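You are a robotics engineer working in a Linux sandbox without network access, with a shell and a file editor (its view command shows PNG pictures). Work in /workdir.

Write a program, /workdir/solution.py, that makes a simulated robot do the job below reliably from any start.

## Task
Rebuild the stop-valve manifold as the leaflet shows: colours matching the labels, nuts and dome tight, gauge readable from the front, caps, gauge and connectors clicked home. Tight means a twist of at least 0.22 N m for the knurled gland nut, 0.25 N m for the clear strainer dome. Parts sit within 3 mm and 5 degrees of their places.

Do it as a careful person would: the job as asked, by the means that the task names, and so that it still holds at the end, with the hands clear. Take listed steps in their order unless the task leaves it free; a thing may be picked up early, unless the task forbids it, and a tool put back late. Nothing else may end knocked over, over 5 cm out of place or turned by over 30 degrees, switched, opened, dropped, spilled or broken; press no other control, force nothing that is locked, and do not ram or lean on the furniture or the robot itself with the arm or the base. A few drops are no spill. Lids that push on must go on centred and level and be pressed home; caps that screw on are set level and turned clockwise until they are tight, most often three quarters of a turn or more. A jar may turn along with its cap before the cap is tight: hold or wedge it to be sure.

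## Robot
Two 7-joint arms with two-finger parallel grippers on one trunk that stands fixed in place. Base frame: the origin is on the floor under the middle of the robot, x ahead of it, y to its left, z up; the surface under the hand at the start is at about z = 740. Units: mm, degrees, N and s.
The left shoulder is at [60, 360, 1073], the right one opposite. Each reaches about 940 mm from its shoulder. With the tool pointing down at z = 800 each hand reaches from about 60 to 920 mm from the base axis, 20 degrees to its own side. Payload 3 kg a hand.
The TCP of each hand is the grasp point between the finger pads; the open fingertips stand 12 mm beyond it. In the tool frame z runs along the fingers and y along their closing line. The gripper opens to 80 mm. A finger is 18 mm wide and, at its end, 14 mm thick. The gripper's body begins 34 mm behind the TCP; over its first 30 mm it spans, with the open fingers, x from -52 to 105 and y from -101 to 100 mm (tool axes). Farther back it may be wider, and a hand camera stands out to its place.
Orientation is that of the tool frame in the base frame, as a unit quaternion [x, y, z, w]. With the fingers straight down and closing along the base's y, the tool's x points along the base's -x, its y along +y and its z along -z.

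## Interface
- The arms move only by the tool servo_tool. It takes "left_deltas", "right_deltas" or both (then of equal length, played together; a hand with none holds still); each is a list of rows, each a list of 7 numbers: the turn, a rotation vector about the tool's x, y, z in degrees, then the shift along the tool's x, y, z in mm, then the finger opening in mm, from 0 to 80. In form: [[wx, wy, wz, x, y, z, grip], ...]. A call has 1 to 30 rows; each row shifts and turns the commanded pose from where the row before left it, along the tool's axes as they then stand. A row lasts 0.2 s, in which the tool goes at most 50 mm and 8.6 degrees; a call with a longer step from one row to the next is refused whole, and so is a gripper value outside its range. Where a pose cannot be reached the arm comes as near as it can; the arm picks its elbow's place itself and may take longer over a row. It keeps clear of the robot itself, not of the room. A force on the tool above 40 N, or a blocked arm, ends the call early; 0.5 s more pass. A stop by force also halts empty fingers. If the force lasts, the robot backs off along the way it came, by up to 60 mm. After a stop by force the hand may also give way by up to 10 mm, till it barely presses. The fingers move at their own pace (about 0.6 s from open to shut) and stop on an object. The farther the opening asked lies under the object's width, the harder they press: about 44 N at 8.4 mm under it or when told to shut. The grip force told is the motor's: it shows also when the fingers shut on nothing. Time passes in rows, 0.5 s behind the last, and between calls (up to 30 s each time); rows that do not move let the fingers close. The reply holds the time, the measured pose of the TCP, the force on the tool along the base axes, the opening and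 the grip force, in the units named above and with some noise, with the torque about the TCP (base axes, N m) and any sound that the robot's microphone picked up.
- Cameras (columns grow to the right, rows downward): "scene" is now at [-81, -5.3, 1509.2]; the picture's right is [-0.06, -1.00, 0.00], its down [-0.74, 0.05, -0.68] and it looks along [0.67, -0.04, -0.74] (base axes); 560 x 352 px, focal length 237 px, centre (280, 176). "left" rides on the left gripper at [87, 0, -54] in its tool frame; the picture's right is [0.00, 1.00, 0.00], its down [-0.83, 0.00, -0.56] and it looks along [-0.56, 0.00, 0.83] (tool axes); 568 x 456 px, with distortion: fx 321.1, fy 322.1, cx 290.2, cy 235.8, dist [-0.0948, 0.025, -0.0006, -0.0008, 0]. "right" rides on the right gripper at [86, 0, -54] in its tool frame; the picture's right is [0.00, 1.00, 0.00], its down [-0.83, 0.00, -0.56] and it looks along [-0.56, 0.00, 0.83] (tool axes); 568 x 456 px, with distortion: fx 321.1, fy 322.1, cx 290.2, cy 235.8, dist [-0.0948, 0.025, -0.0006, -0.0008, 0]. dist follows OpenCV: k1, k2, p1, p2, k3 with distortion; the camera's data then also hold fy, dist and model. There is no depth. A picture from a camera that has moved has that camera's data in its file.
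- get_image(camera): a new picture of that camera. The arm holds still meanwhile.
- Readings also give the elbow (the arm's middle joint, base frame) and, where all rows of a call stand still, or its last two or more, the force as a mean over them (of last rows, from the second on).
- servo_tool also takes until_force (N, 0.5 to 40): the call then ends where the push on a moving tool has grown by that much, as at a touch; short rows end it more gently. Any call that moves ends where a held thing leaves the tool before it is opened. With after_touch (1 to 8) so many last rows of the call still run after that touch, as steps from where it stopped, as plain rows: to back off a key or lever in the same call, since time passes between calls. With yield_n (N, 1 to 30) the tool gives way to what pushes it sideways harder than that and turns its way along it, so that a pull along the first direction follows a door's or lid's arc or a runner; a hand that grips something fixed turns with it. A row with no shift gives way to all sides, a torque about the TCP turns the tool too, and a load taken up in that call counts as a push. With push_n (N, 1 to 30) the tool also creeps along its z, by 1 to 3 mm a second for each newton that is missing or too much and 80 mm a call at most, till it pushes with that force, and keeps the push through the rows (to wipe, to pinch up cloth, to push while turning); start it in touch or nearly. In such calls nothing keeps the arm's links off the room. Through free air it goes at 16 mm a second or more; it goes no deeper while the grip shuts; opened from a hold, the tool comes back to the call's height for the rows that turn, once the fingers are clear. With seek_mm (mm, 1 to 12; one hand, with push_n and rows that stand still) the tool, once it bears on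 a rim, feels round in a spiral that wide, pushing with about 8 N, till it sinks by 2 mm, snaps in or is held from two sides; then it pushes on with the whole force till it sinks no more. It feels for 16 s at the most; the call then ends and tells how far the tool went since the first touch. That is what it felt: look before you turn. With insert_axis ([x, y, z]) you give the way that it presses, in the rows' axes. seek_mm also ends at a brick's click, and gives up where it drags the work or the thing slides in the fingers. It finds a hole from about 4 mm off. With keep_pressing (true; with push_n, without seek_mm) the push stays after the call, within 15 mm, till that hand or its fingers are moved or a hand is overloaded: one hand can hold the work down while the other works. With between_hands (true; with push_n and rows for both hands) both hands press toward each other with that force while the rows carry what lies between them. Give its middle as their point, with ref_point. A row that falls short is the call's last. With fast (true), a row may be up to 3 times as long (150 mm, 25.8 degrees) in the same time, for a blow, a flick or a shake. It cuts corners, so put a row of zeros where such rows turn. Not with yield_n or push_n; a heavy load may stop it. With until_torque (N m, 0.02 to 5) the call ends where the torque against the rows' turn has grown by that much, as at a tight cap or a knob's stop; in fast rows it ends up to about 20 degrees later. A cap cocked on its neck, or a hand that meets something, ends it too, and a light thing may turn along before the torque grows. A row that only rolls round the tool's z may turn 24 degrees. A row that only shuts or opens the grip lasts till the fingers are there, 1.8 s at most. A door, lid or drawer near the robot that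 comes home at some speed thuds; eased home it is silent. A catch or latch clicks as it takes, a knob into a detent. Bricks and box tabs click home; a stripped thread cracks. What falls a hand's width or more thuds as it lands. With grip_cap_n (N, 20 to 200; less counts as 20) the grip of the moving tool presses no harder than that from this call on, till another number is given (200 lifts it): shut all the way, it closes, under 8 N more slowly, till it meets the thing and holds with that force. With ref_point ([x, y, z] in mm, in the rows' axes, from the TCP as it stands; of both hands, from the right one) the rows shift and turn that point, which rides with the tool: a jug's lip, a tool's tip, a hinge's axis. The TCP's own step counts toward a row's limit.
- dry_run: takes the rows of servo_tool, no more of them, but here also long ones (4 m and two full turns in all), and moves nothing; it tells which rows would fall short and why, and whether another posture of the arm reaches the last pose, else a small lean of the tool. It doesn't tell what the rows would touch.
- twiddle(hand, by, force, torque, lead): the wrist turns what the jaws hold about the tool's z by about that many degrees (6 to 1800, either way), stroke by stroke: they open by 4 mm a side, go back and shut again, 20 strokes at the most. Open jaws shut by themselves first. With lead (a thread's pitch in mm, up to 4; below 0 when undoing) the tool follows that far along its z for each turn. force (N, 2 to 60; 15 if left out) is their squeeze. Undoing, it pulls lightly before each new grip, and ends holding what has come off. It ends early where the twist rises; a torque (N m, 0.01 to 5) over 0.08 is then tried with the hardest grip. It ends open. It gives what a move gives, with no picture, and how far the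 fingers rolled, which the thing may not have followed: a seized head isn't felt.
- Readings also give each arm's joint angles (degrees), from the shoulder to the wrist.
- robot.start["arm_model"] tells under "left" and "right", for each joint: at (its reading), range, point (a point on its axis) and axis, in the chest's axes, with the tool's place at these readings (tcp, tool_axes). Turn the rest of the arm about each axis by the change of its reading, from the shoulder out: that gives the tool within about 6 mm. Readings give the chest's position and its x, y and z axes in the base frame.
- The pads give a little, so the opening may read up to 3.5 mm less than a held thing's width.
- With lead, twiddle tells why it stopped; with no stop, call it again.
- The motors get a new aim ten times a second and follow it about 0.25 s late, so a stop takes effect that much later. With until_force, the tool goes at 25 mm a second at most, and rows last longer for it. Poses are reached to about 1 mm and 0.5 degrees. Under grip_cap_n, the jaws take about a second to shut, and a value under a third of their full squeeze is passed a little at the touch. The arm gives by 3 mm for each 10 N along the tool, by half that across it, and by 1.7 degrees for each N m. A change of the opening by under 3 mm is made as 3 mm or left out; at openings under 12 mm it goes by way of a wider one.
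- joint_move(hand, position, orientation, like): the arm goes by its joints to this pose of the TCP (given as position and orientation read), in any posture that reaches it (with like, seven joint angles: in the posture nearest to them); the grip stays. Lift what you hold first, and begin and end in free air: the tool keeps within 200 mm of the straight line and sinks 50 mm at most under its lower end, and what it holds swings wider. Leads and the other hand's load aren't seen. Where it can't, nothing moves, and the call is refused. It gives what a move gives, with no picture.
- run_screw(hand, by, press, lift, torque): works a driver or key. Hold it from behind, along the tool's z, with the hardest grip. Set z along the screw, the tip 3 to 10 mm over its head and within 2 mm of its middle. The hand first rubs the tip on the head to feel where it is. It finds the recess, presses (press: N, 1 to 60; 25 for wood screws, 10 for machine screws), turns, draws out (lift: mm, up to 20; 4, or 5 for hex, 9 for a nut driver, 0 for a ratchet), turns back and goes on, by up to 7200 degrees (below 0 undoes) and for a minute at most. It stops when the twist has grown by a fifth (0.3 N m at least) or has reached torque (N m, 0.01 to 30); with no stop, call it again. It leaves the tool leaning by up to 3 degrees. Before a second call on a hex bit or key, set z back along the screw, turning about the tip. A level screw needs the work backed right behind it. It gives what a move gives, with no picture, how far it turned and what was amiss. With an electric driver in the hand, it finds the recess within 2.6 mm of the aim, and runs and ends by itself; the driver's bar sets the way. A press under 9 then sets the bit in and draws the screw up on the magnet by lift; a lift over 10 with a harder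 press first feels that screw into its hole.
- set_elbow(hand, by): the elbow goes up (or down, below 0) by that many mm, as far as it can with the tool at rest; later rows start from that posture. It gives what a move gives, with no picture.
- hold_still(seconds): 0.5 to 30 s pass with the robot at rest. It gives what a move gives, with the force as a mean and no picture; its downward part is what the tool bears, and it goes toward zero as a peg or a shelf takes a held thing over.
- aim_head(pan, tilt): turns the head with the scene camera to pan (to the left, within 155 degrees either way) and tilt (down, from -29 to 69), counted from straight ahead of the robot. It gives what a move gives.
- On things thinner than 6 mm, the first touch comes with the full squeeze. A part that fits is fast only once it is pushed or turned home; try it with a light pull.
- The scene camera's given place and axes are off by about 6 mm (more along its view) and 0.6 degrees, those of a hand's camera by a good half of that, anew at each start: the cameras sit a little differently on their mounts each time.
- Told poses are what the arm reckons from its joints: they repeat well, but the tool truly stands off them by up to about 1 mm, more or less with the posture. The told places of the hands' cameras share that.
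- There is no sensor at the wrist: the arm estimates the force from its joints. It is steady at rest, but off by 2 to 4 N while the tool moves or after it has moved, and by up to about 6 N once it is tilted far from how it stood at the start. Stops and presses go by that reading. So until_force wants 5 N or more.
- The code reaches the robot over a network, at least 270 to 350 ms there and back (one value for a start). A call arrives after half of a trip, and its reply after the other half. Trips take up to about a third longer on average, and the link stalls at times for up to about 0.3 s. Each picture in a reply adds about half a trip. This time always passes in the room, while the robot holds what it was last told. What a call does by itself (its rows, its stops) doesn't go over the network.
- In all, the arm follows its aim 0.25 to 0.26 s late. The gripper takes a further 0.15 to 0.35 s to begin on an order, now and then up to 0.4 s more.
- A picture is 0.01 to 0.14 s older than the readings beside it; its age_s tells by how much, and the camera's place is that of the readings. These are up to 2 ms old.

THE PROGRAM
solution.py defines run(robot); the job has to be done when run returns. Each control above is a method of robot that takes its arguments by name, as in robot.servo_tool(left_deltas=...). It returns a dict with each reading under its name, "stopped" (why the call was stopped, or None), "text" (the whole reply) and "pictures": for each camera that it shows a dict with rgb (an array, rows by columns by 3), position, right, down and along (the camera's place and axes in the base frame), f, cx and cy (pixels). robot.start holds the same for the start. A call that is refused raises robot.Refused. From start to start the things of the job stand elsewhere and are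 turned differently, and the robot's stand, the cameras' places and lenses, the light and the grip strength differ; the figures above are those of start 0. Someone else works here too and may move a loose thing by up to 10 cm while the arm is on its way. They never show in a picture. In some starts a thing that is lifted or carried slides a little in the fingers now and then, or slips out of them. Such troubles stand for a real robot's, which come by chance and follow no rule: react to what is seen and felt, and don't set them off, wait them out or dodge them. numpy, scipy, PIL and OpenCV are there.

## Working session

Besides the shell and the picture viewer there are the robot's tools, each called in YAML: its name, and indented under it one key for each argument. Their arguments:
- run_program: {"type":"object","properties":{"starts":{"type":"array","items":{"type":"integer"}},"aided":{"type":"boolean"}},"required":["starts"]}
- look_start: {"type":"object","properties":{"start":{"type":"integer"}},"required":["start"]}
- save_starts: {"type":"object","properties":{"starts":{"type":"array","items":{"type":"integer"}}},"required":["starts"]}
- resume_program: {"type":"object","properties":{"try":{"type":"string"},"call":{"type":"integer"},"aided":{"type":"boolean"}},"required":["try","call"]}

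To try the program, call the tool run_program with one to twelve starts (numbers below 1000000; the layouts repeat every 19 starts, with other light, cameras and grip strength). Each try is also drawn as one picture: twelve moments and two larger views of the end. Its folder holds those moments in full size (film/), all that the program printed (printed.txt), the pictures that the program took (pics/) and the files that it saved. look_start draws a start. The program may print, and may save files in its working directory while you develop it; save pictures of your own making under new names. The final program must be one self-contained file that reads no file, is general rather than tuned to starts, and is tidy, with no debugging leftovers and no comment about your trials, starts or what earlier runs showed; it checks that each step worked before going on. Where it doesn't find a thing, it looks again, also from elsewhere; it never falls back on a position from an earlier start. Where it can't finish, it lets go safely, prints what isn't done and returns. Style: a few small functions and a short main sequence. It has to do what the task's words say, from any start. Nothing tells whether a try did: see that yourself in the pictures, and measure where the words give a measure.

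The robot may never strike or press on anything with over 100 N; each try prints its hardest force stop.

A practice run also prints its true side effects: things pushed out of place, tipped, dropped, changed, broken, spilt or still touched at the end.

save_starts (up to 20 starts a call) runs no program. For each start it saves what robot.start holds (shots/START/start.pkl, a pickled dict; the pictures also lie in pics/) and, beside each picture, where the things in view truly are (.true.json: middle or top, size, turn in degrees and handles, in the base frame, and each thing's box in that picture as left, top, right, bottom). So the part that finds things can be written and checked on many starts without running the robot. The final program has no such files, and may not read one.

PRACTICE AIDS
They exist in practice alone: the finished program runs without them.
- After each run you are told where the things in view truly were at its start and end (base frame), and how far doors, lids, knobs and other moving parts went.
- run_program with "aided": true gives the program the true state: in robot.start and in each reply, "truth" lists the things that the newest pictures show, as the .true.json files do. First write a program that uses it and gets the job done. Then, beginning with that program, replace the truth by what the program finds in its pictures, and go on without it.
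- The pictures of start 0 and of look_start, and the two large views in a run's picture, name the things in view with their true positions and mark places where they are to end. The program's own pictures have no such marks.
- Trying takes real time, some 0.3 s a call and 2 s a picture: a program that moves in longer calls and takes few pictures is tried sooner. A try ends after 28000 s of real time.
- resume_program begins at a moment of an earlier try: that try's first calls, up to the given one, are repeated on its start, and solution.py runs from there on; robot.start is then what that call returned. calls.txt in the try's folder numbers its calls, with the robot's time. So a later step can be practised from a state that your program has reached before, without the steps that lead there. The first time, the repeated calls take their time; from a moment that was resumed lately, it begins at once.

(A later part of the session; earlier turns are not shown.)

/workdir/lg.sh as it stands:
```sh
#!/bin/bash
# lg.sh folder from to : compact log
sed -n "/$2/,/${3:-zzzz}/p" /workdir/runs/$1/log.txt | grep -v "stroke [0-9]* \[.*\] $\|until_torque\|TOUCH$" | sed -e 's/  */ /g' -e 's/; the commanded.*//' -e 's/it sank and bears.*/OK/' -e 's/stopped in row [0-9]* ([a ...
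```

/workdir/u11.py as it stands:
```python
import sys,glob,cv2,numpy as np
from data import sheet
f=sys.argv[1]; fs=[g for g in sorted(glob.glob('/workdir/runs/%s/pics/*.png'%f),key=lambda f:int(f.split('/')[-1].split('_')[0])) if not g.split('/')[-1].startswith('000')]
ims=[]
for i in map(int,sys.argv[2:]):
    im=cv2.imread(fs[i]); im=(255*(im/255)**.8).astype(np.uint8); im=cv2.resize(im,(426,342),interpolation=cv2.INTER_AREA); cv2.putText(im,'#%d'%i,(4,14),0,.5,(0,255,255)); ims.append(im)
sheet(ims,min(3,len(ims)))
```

run_program:
  starts: [401,402,403,404,405,406]
  aided: true

```text
start 401: the program ran to its end; ended at 2400 s after 1086 calls; force stops 1, the hardest at 40 N; side effects: none; picture: runs/078_start401/film.png
truly, at the start (base frame, mm): red valve cartridge middle [430.0, 124.0, 767.0], turned 92.0 degrees; black handwheel middle [490.0, -233.0, 746.0], turned 172.0 degrees; blue valve cartridge middle [791.0, 33.0, 767.0], turned -171.0 degrees; black handwheel middle [356.0, -227.0, 746.0], turned -38.0 degrees; green valve cartridge middle [797.0, 207.0, 767.0], turned 108.0 degrees; black handwheel middle [657.0, -356.0, 746.0], turned -87.0 degrees; orange sealing ring middle [737.0, -323.0, 744.0], turned -85.0 degrees; gauze strainer middle [470.0, -94.0, 768.0], turned 111.0 degrees; knurled gland nut middle [479.0, 154.0, 747.0], turned -97.0 degrees; red index cap middle [521.0, -63.0, 747.0], turned 106.0 degrees; white hose connector middle [735.0, -65.0, 771.0], turned -90.0 degrees; knurled gland nut middle [579.0, 177.0, 747.0], turned -94.0 degrees; blue index cap middle [482.0, -155.0, 747.0], turned -123.0 degrees; white hose connector middle [735.0, -115.0, 771.0], turned -90.0 degrees; knurled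 gland nut middle [659.0, 156.0, 747.0], turned -95.0 degrees; green index cap middle [506.0, 64.0, 747.0], turned 105.0 degrees
truly, at the end (base frame, mm): red valve cartridge middle [651.0, -63.0, 813.0], turned 62.0 degrees; black handwheel middle [651.0, -128.0, 826.0], turned 180.0 degrees; blue valve cartridge middle [650.0, -128.0, 813.0], turned 158.0 degrees; black handwheel middle [651.0, -63.0, 826.0], turned -6.0 degrees; black handwheel middle [651.0, -195.0, 826.0], turned -91.0 degrees; orange sealing ring middle [652.0, 68.0, 790.0], turned -98.0 degrees; gauze strainer middle [652.0, 68.0, 814.0], turned 106.0 degrees; knurled gland nut middle [651.0, -62.0, 803.0], turned -133.0 degrees; red index cap middle [651.0, -63.0, 839.0], turned 137.0 degrees; white hose connector middle [593.0, -62.0, 789.0], turned 60.0 degrees; knurled gland nut middle [651.0, -128.0, 803.0], turned -154.0 degrees; blue index cap middle [650.0, -128.0, 839.0], turned -123.0 degrees; white hose connector middle [592.0, -194.0, 789.0], turned -90.0 degrees; knurled gland nut middle [650.0, -194.0, 803.0], turned -143.0 degrees; green index cap middle [651.0, -195.0, 839.0], turned 76.0 degrees; white hose connector middle [593.0, -128.0, 789.0], turned -60.0 degrees
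strainer: it slipped out of the fingers
dome: it is not where it was seen
dome: none is seen where a hand can take it
dome: none is seen where a hand can take it
dome: none is seen where a hand can take it
dome: none is seen where a hand can take it
dome: none is seen where a hand can take it
dome: none is seen where a hand can take it
Not done: dome
gauge: it slipped out of the fingers
gauge: the right arm stopped: stopped in row 3 (right hand): the force on the tool passed its limit at 40 N (the readings are from after the stop); the commanded pose is now the measured one
calls 1086 clock 2400.1 real 1809

start 402: the program ran to its end; ended at 2888 s after 1228 calls; force stops 0; side effects: none; picture: runs/078_start402/film.png
truly, at the start (base frame, mm): red valve cartridge middle [698.0, 168.0, 767.0], turned 93.0 degrees; black handwheel middle [550.0, -253.0, 746.0], turned -175.0 degrees; blue valve cartridge middle [450.0, 173.0, 767.0], turned 6.0 degrees; black handwheel middle [616.0, -325.0, 746.0], turned -80.0 degrees; green valve cartridge middle [494.0, -75.0, 767.0], turned 48.0 degrees; black handwheel middle [688.0, -306.0, 746.0], turned -90.0 degrees; orange sealing ring middle [780.0, -340.0, 744.0], turned -76.0 degrees; gauze strainer middle [505.0, -33.0, 768.0], turned -92.0 degrees; knurled gland nut middle [571.0, 182.0, 747.0], turned -86.0 degrees; red index cap middle [560.0, -73.0, 747.0], turned -97.0 degrees; white hose connector middle [846.0, -54.0, 771.0], turned -90.0 degrees; knurled gland nut middle [512.0, 68.0, 747.0], turned -81.0 degrees; blue index cap middle [525.0, 10.0, 747.0], turned -106.0 degrees; white hose connector middle [846.0, -104.0, 771.0], turned -90.0 degrees; knurled gland nut middle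 [751.0, 161.0, 747.0], turned 30.0 degrees; green index cap middle [565.0, 15.0, 747.0], turned -73.0 degrees
truly, at the end (base frame, mm): black handwheel middle [701.0, -128.0, 826.0], turned -135.0 degrees; blue valve cartridge middle [700.0, -128.0, 813.0], turned -40.0 degrees; black handwheel middle [700.0, -62.0, 826.0], turned -89.0 degrees; green valve cartridge middle [700.0, -194.0, 813.0], turned 18.0 degrees; black handwheel middle [700.0, -194.0, 826.0], turned 0.0 degrees; orange sealing ring middle [701.0, 68.0, 790.0], turned -31.0 degrees; gauze strainer middle [701.0, 67.0, 814.0], turned 91.0 degrees; knurled gland nut middle [700.0, -62.0, 803.0], turned -131.0 degrees; red index cap middle [700.0, -62.0, 839.0], turned -69.0 degrees; white hose connector middle [642.0, -194.0, 789.0], turned -105.0 degrees; knurled gland nut middle [700.0, -128.0, 803.0], turned -147.0 degrees; blue index cap middle [700.0, -128.0, 839.0], turned -136.0 degrees; white hose connector middle [642.0, -128.0, 789.0], turned 45.0 degrees; knurled gland nut middle [700.0, -194.0, 803.0], turned 73.0 degrees; green index cap middle [700.0, -194.0, 839.0], turned -57.0 degrees; white hose connector middle [642.0, -62.0, 789.0], turned 15.0 degrees
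strainer: it slipped out of the fingers
dome: it slipped out of the fingers
dome: it slipped out of the fingers
dome: the fingers missed it
dome: the fingers missed it
dome: it slipped out of the fingers
gauge: it slipped out of the fingers
gauge: the fingers missed it
gauge: the fingers missed it
gauge: none is seen where a hand can take it
gauge: the fingers missed it
gauge: none is seen where a hand can take it
gauge: none is seen where a hand can take it
Not done: gauge
calls 1228 clock 2887.4 real 2075

start 403: the program ran to its end; ended at 3599 s after 1655 calls; force stops 0; side effects: manifold strainer on the floor; picture: runs/078_start403/film.png
truly, at the start (base frame, mm): red valve cartridge middle [732.0, 177.0, 767.0], turned 145.0 degrees; black handwheel middle [426.0, -186.0, 746.0], turned 178.0 degrees; blue valve cartridge middle [467.0, -34.0, 767.0], turned 35.0 degrees; black handwheel middle [612.0, -336.0, 746.0], turned 53.0 degrees; green valve cartridge middle [807.0, 122.0, 767.0], turned 156.0 degrees; black handwheel middle [501.0, -204.0, 746.0], turned 76.0 degrees; orange sealing ring middle [724.0, -351.0, 744.0], turned 83.0 degrees; gauze strainer middle [506.0, 61.0, 768.0], turned 23.0 degrees; knurled gland nut middle [510.0, 157.0, 747.0], turned -93.0 degrees; red index cap middle [474.0, -101.0, 747.0], turned -105.0 degrees; white hose connector middle [750.0, -49.0, 771.0], turned -89.0 degrees; knurled gland nut middle [601.0, 163.0, 747.0], turned -77.0 degrees; blue index cap middle [527.0, -56.0, 747.0], turned -92.0 degrees; white hose connector middle [751.0, -99.0, 771.0], turned -89.0 degrees; knurled gland nut middle [674.0, 160.0, 747.0], turned -74.0 degrees; green index cap middle [518.0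, 2.0, 747.0], turned -56.0 degrees
truly, at the end (base frame, mm): black handwheel middle [650.0, -194.0, 826.0], turned -136.0 degrees; blue valve cartridge middle [650.0, -128.0, 813.0], turned 8.0 degrees; black handwheel middle [651.0, -62.0, 826.0], turned 90.0 degrees; black handwheel middle [650.0, -128.0, 826.0], turned 135.0 degrees; orange sealing ring middle [651.0, 69.0, 790.0], turned 99.0 degrees; knurled gland nut middle [650.0, -62.0, 803.0], turned -153.0 degrees; red index cap middle [650.0, -62.0, 839.0], turned -105.0 degrees; white hose connector middle [592.0, -62.0, 789.0], turned 166.0 degrees; knurled gland nut middle [650.0, -128.0, 803.0], turned -24.0 degrees; blue index cap middle [650.0, -128.0, 839.0], turned -49.0 degrees; white hose connector middle [592.0, -127.0, 789.0], turned -74.0 degrees; knurled gland nut middle [650.0, -194.0, 803.0], turned -112.0 degrees; green index cap middle [650.0, -193.0, 839.0], turned -41.0 degrees; white hose connector middle [592.0, -194.0, 789.0], turned 60.0 degrees; clear strainer dome middle [804.0, 180.0, 767.0], turned -90.0 degrees; pressure gauge middle [414.0, 103.0, 755.0], turned 24.0 degrees
blue cartridge: it slipped out of the fingers
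gland nut: it is not where it was seen
gland nut: it slipped out of the fingers
blue cap: it is not where it was seen
strainer: it slipped out of the fingers
strainer: none is seen where a hand can take it
strainer: none is seen where a hand can take it
strainer: none is seen where a hand can take it
strainer: none is seen where a hand can take it
strainer: none is seen where a hand can take it
strainer: none is seen where a hand can take it
Not done: strainer
Not done: dome
gauge: it slipped out of the fingers
gauge: it slipped out of the fingers
gauge: none is seen where a hand can take it
gauge: none is seen where a hand can take it
gauge: none is seen where a hand can take it
gauge: none is seen where a hand can take it
gauge: none is seen where a hand can take it
gauge: none is seen where a hand can take it
Not done: gauge
connector: none is seen where a hand can take it
calls 1655 clock 3599.1 real 2576

start 404: the program ran to its end; ended at 2527 s after 1041 calls; force stops 0; side effects: none; picture: runs/078_start404/film.png
truly, at the start (base frame, mm): red valve cartridge middle [717.0, -358.0, 767.0], turned 178.0 degrees; black handwheel middle [415.0, -230.0, 746.0], turned -88.0 degrees; blue valve cartridge middle [752.0, 195.0, 767.0], turned -8.0 degrees; black handwheel middle [647.0, -288.0, 746.0], turned -9.0 degrees; green valve cartridge middle [474.0, 9.0, 767.0], turned 71.0 degrees; black handwheel middle [486.0, -219.0, 746.0], turned -164.0 degrees; orange sealing ring middle [755.0, -274.0, 744.0], turned 89.0 degrees; gauze strainer middle [473.0, 73.0, 768.0], turned -53.0 degrees; knurled gland nut middle [535.0, 186.0, 747.0], turned -99.0 degrees; white hose connector middle [731.0, -25.0, 771.0], turned -90.0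 degrees; knurled gland nut middle [603.0, 170.0, 747.0], turned -87.0 degrees; blue index cap middle [504.0, -126.0, 747.0], turned 179.0 degrees; white hose connector middle [732.0, -75.0, 771.0], turned -90.0 degrees; knurled gland nut middle [667.0, 173.0, 747.0], turned -88.0 degrees; green index cap middle [522.0, 5.0, 747.0], turned -86.0 degrees; white hose connector middle [732.0, -125.0, 771.0], turned -90.0 degrees
truly, at the end (base frame, mm): black handwheel middle [650.0, -127.0, 826.0], turned -89.0 degrees; blue valve cartridge middle [650.0, -127.0, 813.0], turned 26.0 degrees; black handwheel middle [650.0, -193.0, 826.0], turned -45.0 degrees; green valve cartridge middle [651.0, -194.0, 813.0], turned 46.0 degrees; black handwheel middle [650.0, -61.0, 826.0], turned -180.0 degrees; orange sealing ring middle [651.0, 69.0, 790.0], turned 17.0 degrees; gauze strainer middle [651.0, 69.0, 814.0], turned 108.0 degrees; knurled gland nut middle [650.0, -127.0, 803.0], turned 168.0 degrees; red index cap middle [651.0, -61.0, 839.0], turned -71.0 degrees; white hose connector middle [593.0, -62.0, 789.0], turned -120.0 degrees; knurled gland nut middle [650.0, -61.0, 803.0], turned -107.0 degrees; blue index cap middle [650.0, -127.0, 839.0], turned 179.0 degrees; white hose connector middle [593.0, -127.0, 789.0], turned 120.0 degrees; knurled gland nut middle [650.0, -193.0, 803.0], turned -124.0 degrees; green index cap middle [651.0, -194.0, 839.0], turned -66.0 degrees; white hose connector middle [592.0, -193.0, 789.0], turned 150.0 degrees
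red cap: it is not where it was seen
strainer: it slipped out of the fingers
dome: it slipped out of the fingers
dome: the fingers missed it
dome: the fingers missed it
dome: it slipped out of the fingers
dome: the fingers missed it
dome: the fingers missed it
dome: it slipped out of the fingers
gauge: it slipped out of the fingers
gauge: the hand cannot bring it to its port
calls 1041 clock 2526.5 real 1763

start 405: the program did not end by itself; ended at 1562 s after 837 calls; force stops 0; side effects: none; picture: runs/078_start405/film.png
truly, at the start (base frame, mm): red valve cartridge middle [919.0, 284.0, 767.0], turned -143.0 degrees; black handwheel middle [658.0, -227.0, 746.0], turned 101.0 degrees; blue valve cartridge middle [444.0, 111.0, 767.0], turned -140.0 degrees; black handwheel middle [524.0, -239.0, 746.0], turned 126.0 degrees; green valve cartridge middle [847.0, -117.0, 767.0], turned 105.0 degrees; black handwheel middle [498.0, -33.0, 746.0], turned -93.0 degrees; orange sealing ring middle [795.0, -220.0, 744.0], turned -177.0 degrees; gauze strainer middle [852.0, 213.0, 768.0], turned 141.0 degrees; knurled gland nut middle [510.0, 257.0, 747.0], turned -107.0 degrees; red index cap middle [571.0, 139.0, 747.0], turned -107.0 degrees; white hose connector middle [789.0, 70.0, 771.0], turned -90.0 degrees; knurled gland nut middle [604.0, 279.0, 747.0], turned -69.0 degrees; blue index cap middle [561.0, -44.0, 747.0], turned -97.0 degrees; white hose connector middle [789.0, 20.0, 771.0], turned -90.0 degrees; knurled gland nut middle [717.0, 293.0, 747.0], turned -113.0 degrees; green index cap middle [513.0, 110.0, 747.0], turned -76.0 degrees
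truly, at the end (base frame, mm): black handwheel middle [699.0, -93.0, 826.0], turned 133.0 degrees; black handwheel middle [699.0, -28.0, 826.0], turned 135.0 degrees; green valve cartridge middle [699.0, -93.0, 813.0], turned 135.0 degrees; black handwheel middle [701.0, 39.0, 826.0], turned -91.0 degrees; orange sealing ring middle [701.0, 169.0, 790.0], turned -126.0 degrees; gauze strainer middle [760.0, 318.0, 753.0], turned -151.0 degrees; knurled gland nut middle [700.0, 38.0, 803.0], turned -126.0 degrees; white hose connector middle [789.0, 70.0, 771.0], turned -90.0 degrees; knurled gland nut middle [699.0, -28.0, 803.0], turned -70.0 degrees; white hose connector middle [789.0, 20.0, 771.0], turned -90.0 degrees; knurled gland nut middle [699.0, -94.0, 803.0], turned 138.0 degrees; green index cap middle [699.0, -93.0, 839.0], turned -89.0 degrees; white hose connector middle [789.0, -30.0, 771.0], turned -90.0 degrees; clear strainer dome middle [851.0, 301.0, 767.0], turned -110.0 degrees; pressure gauge middle [789.0, -95.0, 768.0], turned -90.0 degrees; brass spacer collar middle [603.0, -555.0, 745.0], turned -90.0 degrees
red cartridge: the fingers missed it
red cartridge: the fingers missed it
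red cartridge: the fingers missed it
strainer: it slipped out of the fingers
strainer: none is seen where a hand can take it
strainer: none is seen where a hand can take it
strainer: none is seen where a hand can take it
strainer: none is seen where a hand can take it

start 406: the program ran to its end; ended at 2106 s after 925 calls; force stops 1, the hardest at 44 N; side effects: none; picture: runs/078_start406/film.png
truly, at the start (base frame, mm): red valve cartridge middle [802.0, 32.0, 767.0], turned -143.0 degrees; black handwheel middle [583.0, -192.0, 746.0], turned 0.0 degrees; blue valve cartridge middle [425.0, 294.0, 767.0], turned -147.0 degrees; black handwheel middle [454.0, 79.0, 746.0], turned 97.0 degrees; green valve cartridge middle [359.0, 155.0, 767.0], turned 46.0 degrees; black handwheel middle [674.0, -230.0, 746.0], turned -82.0 degrees; orange sealing ring middle [799.0, -190.0, 744.0], turned 1.0 degrees; gauze strainer middle [397.0, 211.0, 768.0], turned -140.0 degrees; knurled gland nut middle [483.0, 171.0, 747.0], turned -99.0 degrees; red index cap middle [507.0, 11.0, 747.0], turned -69.0 degrees; white hose connector middle [737.0, 54.0, 771.0], turned -88.0 degrees; knurled gland nut middle [549.0, 300.0, 747.0], turned 18.0 degrees; blue index cap middle [522.0, -75.0, 747.0], turned 54.0 degrees; white hose connector middle [739.0, 4.0, 771.0], turned -88.0 degrees; knurled gland nut middle [729.0, 272.0, 747.0], turned -86.0 degrees; green index cap middle [522.0, 52.0, 747.0], turned -105.0 degrees
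truly, at the end (base frame, mm): black handwheel middle [653.0, 55.0, 826.0], turned 55.0 degrees; black handwheel middle [655.0, -12.0, 826.0], turned 91.0 degrees; green valve cartridge middle [659.0, -77.0, 813.0], turned 19.0 degrees; black handwheel middle [659.0, -77.0, 826.0], turned -86.0 degrees; orange sealing ring middle [646.0, 185.0, 790.0], turned 27.0 degrees; gauze strainer middle [646.0, 185.0, 814.0], turned -127.0 degrees; knurled gland nut middle [652.0, 55.0, 803.0], turned -122.0 degrees; red index cap middle [657.0, 43.0, 841.0], turned 13.0 degrees; white hose connector middle [597.0, -14.0, 789.0], turned -118.0 degrees; knurled gland nut middle [656.0, -11.0, 803.0], turned -84.0 degrees; blue index cap middle [655.0, -11.0, 839.0], turned 87.0 degrees; white hose connector middle [601.0, -80.0, 789.0], turned 152.0 degrees; knurled gland nut middle [659.0, -77.0, 803.0], turned -81.0 degrees; green index cap middle [659.0, -77.0, 839.0], turned -147.0 degrees; white hose connector middle [594.0, 52.0, 789.0], turned -102.0 degrees; clear strainer dome middle [646.0, 185.0, 821.0], turned 171.0 degrees
strainer: it slipped out of the fingers
dome: it slipped out of the fingers
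dome: it slipped out of the fingers
dome: the fingers missed it
dome: it slipped out of the fingers
gauge: it slipped out of the fingers
gauge: the manifold is not where it was seen
calls 925 clock 2105.5 real 1590
```

```bash
cd /workdir; ls runs | tail -8; echo ---405; ./lg.sh 078_start405 "PLAN red cartridge" "PLAN blue cartridge" | head -60; tail -12 runs/078_start405/log.txt | cut -c1-200; tail -3 runs/078_start405/calls.txt; cat runs/078_start405/printed.txt | tail -3
```

```text
076_start320
077_start316
078_start401
078_start402
078_start403
078_start404
078_start405
078_start406
---405
[54] PLAN red cartridge (0, 0) [919.6 284.4 739.5] lean 0 left yaw -180 tilt -25 h 46 c13 t=64 cpu 2s J3 [-2, -10]
[57] seen #24 [919.1 284.4 739.5] lean 0 spin 0 rate 0.41 last 0.41 err [ 0.1 0.4 -0.7]
[59] seen #25 [918.7 284.6 739.1] lean 0 spin 0 rate 0.43 last 0.40 err [-0.3 0.6 -1.1]
[61] seen #26 [918.8 284.3 739. ] lean 0 spin 0 rate 0.43 last 0.41 err [-0.2 0.3 -1.2]
[62] PRINT red cartridge: the fingers missed it
[63] SEARCH red cartridge [918.8 284.3 765.8]
[73] cands 0.47 [920. 284. 766.] L0; 0.16 [938. 278. 748.] L87; 0.15 [937. 288. 749.] L87; 0.14 [784. 430. 750.] L90; 0.08 [760. 398. 751.] L84;
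[73] FOUND [919.6 283.5 765.9] lean 0 err [ 0.6 -0.5 -1.1] #29
[73] truth [([919.0, 284.0, 767.0], 0), ([444.0, 111.0, 767.0], 0), ([847.0, -117.0, 767.0], 0)]
[73] PLAN red cartridge (0, 0) [919.6 283.5 739.1] lean 0 left yaw 0 tilt 25 h 46 c19 STAGE t=131 cpu 1s J3 [-3, -10]
[76] seen #30 [919.9 283.9 739.1] lean 0 spin 0 rate 0.48 last 0.48 err [ 0.9 -0.1 -1.1]
[78] seen #31 [920. 283.9 739.2] lean 0 spin 0 rate 0.45 last 0.37 err [ 1. -0.1 -1. ]
[80] seen #32 [919.6 283.9 739.6] lean 0 spin 0 rate 0.27 last 0.03 err [ 0.6 -0.1 -0.6]
[81] PRINT red cartridge: the fingers missed it
[82] SEARCH red cartridge [920. 283.9 766. ]
[90] cands 0.46 [920. 283. 766.] L0; 0.17 [938. 277. 748.] L88; 0.15 [936. 287. 750.] L88; 0.08 [777. 394. 750.] L102; 0.08 [775. 147. 774.] L8;
[90] FOUND [919.6 282.9 766.3] lean 0 err [ 0.6 -0.1 -0.7] #35
[90] truth [([919.0, 283.0, 767.0], 0), ([444.0, 111.0, 767.0], 0), ([847.0, -117.0, 767.0], 0)]
[90] PLAN red cartridge (0, 0) [919.6 282.9 739.5] lean 0 left yaw -180 tilt -25 h 46 c20 t=164 cpu 3s J3 [11, -10]
[95] seen #36 [919.5 283.2 739.5] lean 0 spin 0 rate 0.38 last 0.38 err [ 0.5 0.2 -0.7]
[97] seen #37 [918.9 283.3 738.2] lean 0 spin 0 rate 0.41 last 0.40 err [-0.1 0.3 -2. ]
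[99] seen #38 [919.5 283.1 740.2] lean 0 spin 0 rate 0.42 last 0.40 err [0.5 0.1 0. ]
[100] PRINT red cartridge: the fingers missed it
[101] SEARCH red cartridge [919.5 283.1 767. ]
[111] cands 0.45 [920. 282. 766.] L0; 0.15 [938. 276. 748.] L87; 0.14 [936. 286. 752.] L86; 0.10 [896. 275. 786.] L11; 0.09 [776. 441. 750.] L89;
[111] FOUND [919.6 282. 766.5] lean 0 err [ 0.6 0. -0.5] #41
[111] truth [([919.0, 282.0, 767.0], 0), ([444.0, 111.0, 767.0], 0), ([847.0, -117.0, 767.0], 0)]
[111] PLAN red cartridge (0, 0) [919.6 282. 739.7] lean 0 left yaw -60 tilt 20 BANK h 46 c22 STAGE t=214 cpu 3s J3 [-3, -10]
[114] seen #42 [919.1 282.3 739.7] lean 0 spin 0 rate 0.46 last 0.46 err [ 0.1 0.3 -0.5]
[116] seen #43 [919.5 282.1 739.5] lean 0 spin 0 rate 0.51 last 0.50 err [ 0.5 0.1 -0.7]
[118] seen #44 [919.4 282.3 739.8] lean 0 spin 0 rate 0.49 last 0.41 err [ 0.4 0.3 -0.4]
[119] held [16.6 0. 45.9] [-20.5 -0. ] gap 8.9 J [-3, 75, 14, 50, -10, 30, -51]
[125] SET DOWN [ 529.5 -130. 766.8] lean 0 lost False [ 529.6 -129.3 844.4 -60.1 20.5 -0. ]
[125] PLAN red cartridge (0, 0) [ 529.5 -130. 740. ] lean 0 left yaw -45 tilt 0 h 33 c3 t=255 cpu 1s J3 [16, -10]
[128] seen #45 [ 531.6 -133.2 740. ] lean 0 spin 0 rate 0.52 last 0.52 err [-0.4 -0.2 -0.2]
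[130] seen #46 [ 531.8 -133.6 739.8] lean 0 spin 0 rate 0.54 last 0.49 err [-0.2 -0.6 -0.4]
[132] seen #47 [ 531.9 -133.5 740. ] lean 0 spin 0 rate 0.57 last 0.55 err [-0.1 -0.5 -0.2]
[133] held [ 0.2 0. 36.3] [-0.4 0. ] gap 12.6 J [38, 47, 9, 94, -10, 39, 6]
[138] inhand #49 r 0.50 
[138] port [701. 38.4 740.2] moved [-0.2 0.9 1.5] yaw -0.00 rate 0.44
[141] sink 6 short -0.1 side [ 0.4 -0.1] yaw -30 tilt 0.7
[144] port [700.8 38.6 740.2] moved [-0.2 0.2 0. ] yaw 0.03 rate 0.42
[144] INSPECT #50 red cartridge rise 1.0 rate 0.46 [False, False] err [-0.2 0.6 0. ] 
[144] PLAN blue cartridge (0, -66) [444.2 111.4 739.6] lean 0 right yaw 45 tilt 0 h 33 c3 t=288 cpu 1s J3 [5, -10]
[701] PLAN none 0
[701] PRINT strainer: none is seen where a hand can take it
[701] SEARCH strainer [808.8 204.3 900.3]
[715]    cands 0.19 [727.  64. 810.] L0; 0.15 [689. 373. 790.] L0; 0.15 [750.  49. 758.] L97; 0.15 [750.  50. 759.] L99; 0.12 [898. 277. 757.] L84;
[770]    cands 0.37 [ 931. -186.  819.] L34; 0.25 [908. -81. 768.] L9; 0.25 [914. 456. 765.] L19; 0.19 [556. 544. 784.] L19; 0.16 [ 918. -144.  778.] L86;
[770] NOT FOUND [808.8 204.3 900.3] lean 10 err [-42.2 -96.7 133.3] #238
[770]    truth [([760.0, 318.0, 753.0], 89), ([851.0, 301.0, 767.0], 0)]
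[770] PLAN none 0
[770] PRINT strainer: none is seen where a hand can take it
[770] SEARCH strainer [808.8 204.3 900.3]
[771]   untwist [-101.3, -67.1, 58.1, 146.4, 51.7, 86.8, -73.5] [-30.1, -31.7, 0.7, 151.4, 0.4, 60.2, -29.5]
[782]    cands 0.15 [731.  62. 793.] L8; 0.15 [751.  49. 760.] L100; 0.15 [751.  49. 760.] L100; 0.12 [669. 390. 769.] L0; 0.11 [772.  44. 818.] L7;
835 1558.7 s servo_tool
836 1559.0 s get_image
837 1562.0 s servo_tool
strainer: none is seen where a hand can take it
strainer: none is seen where a hand can take it
strainer: none is seen where a hand can take it
```

```bash
cd /workdir; echo ---406; ./lg.sh 078_start406 "PLAN red cap" "PLAN blue cap" | head -30; ./lg.sh 078_start406 "PLAN gauge" "PLAN connector" | head -60
```

```text
---406
[318] PLAN red cap (0, 0) [506.7 11.4 739. ] lean 0 right yaw 45 tilt 0 h 12 c3 t=631 cpu 1s J3 [26, 49]
[321] seen #75 [507.1 11.5 739. ] lean 0 spin 0 rate 0.66 last 0.66 err [ 0.1 0.5 -1.6]
[323] seen #76 [507.1 11.6 738.9] lean 0 spin 0 rate 0.74 last 0.65 err [ 0.1 0.6 -1.7]
[325] seen #77 [506.6 11.1 740. ] lean 0 spin 0 rate 0.73 last 0.55 err [-0.4 0.1 -0.6]
[326] held [ 0.7 0. 14.6] [0.1 0. ] gap 17.6 J [-2, 49, 40, 114, -53, 38, 29]
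[331] inhand #79 r 0.38 
[331] port [650.5 37.4 740.2] moved [-0.3 0.2 0. ] yaw -0.10 rate 0.58
[334] sink 6 short 0.6 side [-0. 0.6] yaw 30 tilt -0.4
[335] sink 28 short -0.5 side [ 0.2 -0.7] yaw 30 tilt 0.4
[337] PLAN blue cap (0, -66) [522.1 -74.6 738.6] lean 0 right yaw 0 tilt 0 h 12 c3 t=668 cpu 0s J3 [26, 44]
[655] PLAN gauge (0, 63) [ 744.1 -111.5 745.3] lean 0 right yaw -45 tilt -10 h 42 c7 t=1464 cpu 1s J3 [1, 44]
[659] seen #161 [ 743.7 -111.7 745.3] lean 0 spin 2 rate 0.52 last 0.52 
[661] seen #162 [ 743.5 -111.4 747. ] lean 0 spin 2 rate 0.54 last 0.53 
[663] seen #163 [ 743.3 -111.2 747.8] lean 0 spin 2 rate 0.53 last 0.43 err [-0.7 -0.2 1. ]
[664] held [-7.6 0. 44.6] [10. 0.] gap 38.8 J [10, 56, 11, 74, 0, 56, 62]
[668] PRINT LET GO gauge [717.3 -51.5 908.6 -45.1 -27.7 -10.7]
[669] PRINT gauge: it slipped out of the fingers
[669] SEARCH gauge [715.1 -43.2 886.2]
[682] cands 0.43 [ 709. -137. 763.] L103; 0.42 [ 709. -137. 763.] L102; 0.18 [ 710. -136. 767.] L64; 0.17 [742. 76. 757.] L67; 0.16 [730. 66. 763.] L24;
[682] FOUND [ 708.9 -137.1 763.2] lean 103 #168
[682] truth []
[682] PLAN gauge (0, 63) [ 729.2 -140.7 767.8] lean 103 right yaw -10 tilt 0 h 36 c47 STAGE t=1516 cpu 1s J3 [1, 44]
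[685] seen #169 [ 729.3 -140.3 768.8] lean 104 spin -5 rate 0.45 last 0.45 
[687] seen #170 [ 729.1 -140.1 769.4] lean 104 spin -5 rate 0.47 last 0.42 err [-0.1 0.4 0.1]
[689] seen #171 [ 728.9 -139.9 769.8] lean 104 spin -5 rate 0.45 last 0.33 err [-0.4 0.5 0.5]
[690] held [-34.3 -0.1 -3.4] [75.9 0.1] gap 38.8 J [10, 48, 10, 96, -12, 38, 36]
[696] SET DOWN [450.6 30.3 760.2] lean 90 lost True [457.1 19.5 820.6 119.8 -13.9 0.1]
[696] SEARCH gauge [450.6 30.3 760.2]
[709] cands 0.32 [449. 30. 760.] L90; 0.24 [624. 156. 807.] L91; 0.21 [606. -90. 759.] L62; 0.19 [608. -94. 757.] L63; 0.19 [597. -42. 755.] L58;
[709] FOUND [448.5 30.2 760. ] lean 90 err [-0.5 0.2 0. ] #176
[709] truth [([449.0, 30.0, 760.0], 90)]
[709] PLAN gauge (0, 63) [437.9 48.5 760.2] lean 90 left yaw -60 tilt -50 h 36 c16 STAGE t=1602 cpu 11s J3 [43, 5]
[712] seen #177 [438.2 48.2 759.8] lean 90 spin -80 rate 0.37 last 0.37 err [ 0. -0. -0.1]
[714] seen #178 [438.2 48.3 759.3] lean 89 spin -67 rate 0.42 last 0.43 err [-0. -0. -0.4]
[716] seen #179 [438.3 48.3 759.4] lean 89 spin -66 rate 0.43 last 0.40 err [ 0. 0.1 -0.3]
[717] held [22.8 0.1 30.3] [-39.2 -0.2] gap 38.8 J [31, 56, 18, 84, -23, 94, -2]
[724] SET DOWN [450.9 -50.1 761.2] lean 0 lost False [ 452.3 -48.6 832.9 -120.1 39.1 0. ]
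[724] PLAN gauge (0, 63) [450.9 -50.1 740. ] lean 0 right yaw 0 tilt 0 h 36 c2 t=1660 cpu 1s J3 [61, 5]
[730] seen #180 [452.7 -50.4 740. ] lean 0 spin 180 rate 0.51 last 0.50 
[732] seen #181 [452.9 -50.3 739.5] lean 0 spin 179 rate 0.53 last 0.48 err [ 0.9 -0.3 -0.3]
[734] seen #182 [452.6 -50.4 740.3] lean 0 spin 179 rate 0.46 last 0.35 err [ 0.6 -0.4 0.5]
[735] held [ 0.9 0. 38.5] [-0. 0.] gap 39.2 J [2, 31, 31, 133, -40, 25, 67]
[740] inhand #184 r 0.45 
[740] port [650.9 100.6 740.3] moved [ 1.1 0.2 -2.2] yaw -0.10 rate 0.37
[743] sink 6 short 13.5 side [ 0.3 -0.2] yaw 180 tilt -0.2
[745] {'push_n': 10, 'seek_mm': 4} [649.1 100.2 814.2] F [-2.4 -2.7 3.2] gap 38.8 went: [-0.7, 0.4, -4.5] | : OK
[746] inhand #185 r 0.35 
[748] sink 28 short 3.4 side [0.8 0.2] yaw 180 tilt -0.2
[751] {} [651.1 105.7 865.1] F [-1.2 -1.2 3.2] gap 48.8 heard: pop | : the force on the tool passed its limit at 44 N (the readings are from after the stop)
[751] SEARCH gauge [651.6 100.4 796.9]
[755] untwist [-146.9, 56.2, 126.3, 148.1, -43.2, 77.5, 7.4] [-30.0, -31.7, 0.7, 151.4, 0.2, 60.2, -29.7]
[766] untwist [-147.9, 54.6, 126.7, 148.0, -41.8, 76.5, 5.9] [-30.5, -31.6, 1.1, 151.2, 0.4, 60.3, -29.6]
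[768] PRINT gauge: the manifold is not where it was seen
[824] SEARCH gauge [651.6 100.4 796.9]
[834] untwist [-147.3, 56.2, 126.8, 148.4, -43.1, 77.6, 7.5] [-30.1, -31.7, 0.7, 151.4, 0.4, 60.2, -29.6]
[836] port [649.2 118. 738.7] moved [-0.4 0.6 -0.1] yaw 2.69 rate 0.32
[836] INSPECT #219 gauge rise 1.0 rate 0.54 [False, False] dial 2.0
[836] FOUND [649.2 118. 792.9] lean 0 #219
[836] truth []
[836] PLAN gauge (0, 63) [649.2 118. 771.7] lean 0 right yaw 60 tilt 0 h 36 c2 t=1906 cpu 1s J3 [24, 21]
[840] seen #220 [650.5 118. 771.7] lean 0 spin 5 rate 0.56 last 0.57 
[842] seen #221 [650. 117.2 773.8] lean 0 spin 5 rate 0.62 last 0.57 
[844] seen #222 [650.1 117.3 773.6] lean 0 spin 5 rate 0.61 last 0.47 
[845] held [-0. -0. 39.6] [-0. 0.] gap 38.4 J [14, 66, 40, 66, -41, 62, -4]
[846] PULL False
[851] inhand #224 r 0.42 
[851] port [649.3 117.2 740.1] moved [ 0. -0.8 1.4] yaw 2.77 rate 0.27
[854] sink 6 short 1.5 side [ 0.6 -0.2] yaw 58 tilt 0.2
[855] inhand #225 r 0.31 
[857] sink 28 short 0.1 side [0. 0.5] yaw 58 tilt 0.0
```

```bash
cd /workdir; ls runs/078_start405 runs/078_start406; sed -n 744,753p runs/078_start406/calls.txt; grep -n "^\[74[3-9]\]\|^\[75[01]\]" runs/078_start406/log.txt | cut -c1-330; free -m; nproc; cat /sys/fs/cgroup/memory.max /sys/fs/cgroup/memory.peak /sys/fs/cgroup/memory.events 2>/dev/null; dmesg 2>/dev/null | tail -3; python3 u11.py 078_start406 183 184 185 186 219 222
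```

```text
runs/078_start405:
calls.txt
film
film.png
find128.pkl
find152.pkl
find157.pkl
find181.pkl
find186.pkl
find210.pkl
find215.pkl
find239.pkl
find244.pkl
find30.pkl
find36.pkl
find42.pkl
log.txt
pics
printed.txt
scenery.pkl
solution.py
states.pkl

runs/078_start406:
calls.txt
film
film.png
find104.pkl
find121.pkl
find129.pkl
find137.pkl
find145.pkl
find156.pkl
find169.pkl
find177.pkl
log.txt
pics
printed.txt
scenery.pkl
solution.py
states.pkl
views.pkl
744 1705.4 s servo_tool
745 1710.3 s servo_tool
746 1710.7 s get_image
747 1712.1 s servo_tool
748 1715.7 s servo_tool
749 1722.0 s servo_tool
750 1723.6 s servo_tool
751 1724.7 s servo_tool
752 1726.5 s servo_tool
753 1727.7 s servo_tool
308:[743]     servo_tool {'until_force': 6} [650.3 100.4 824.3] F [-2.3 -0.9  0.7] gap 39.2 stopped in row 6 (right hand): TOUCH
309:[743]   sink 6 short 13.5 side [ 0.3 -0.2] yaw 180 tilt -0.2
310:[745]     servo_tool {'push_n': 10, 'seek_mm': 4} [649.1 100.2 814.2] F [-2.4 -2.7  3.2] gap 38.8 the right tool went since the first touch: [-0.7, 0.4, -4.5] | stopped in row 8 (right hand): it sank and bears again, or is held from two sides; the commanded pose is now the measured one
311:[746]   inhand #185 r 0.35 
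312:[748]     servo_tool {'until_force': 28} [650.6 100.2 814.2] F [-1.2 -5.1  2.3] gap 39.2 stopped in row 13 (right hand): TOUCH
313:[748]   sink 28 short 3.4 side [0.8 0.2] yaw 180 tilt -0.2
314:[751]     servo_tool {} [651.1 105.7 865.1] F [-1.2 -1.2  3.2] gap 48.8 heard: pop | stopped in row 2 (right hand): the force on the tool passed its limit at 44 N (the readings are from after the stop); the commanded pose is now the measured one
315:[751] SEARCH gauge [651.6 100.4 796.9]
               total        used        free      shared  buff/cache   available
Mem:            3984         327        3693          13         175        3657
Swap:              0           0           0
2
```

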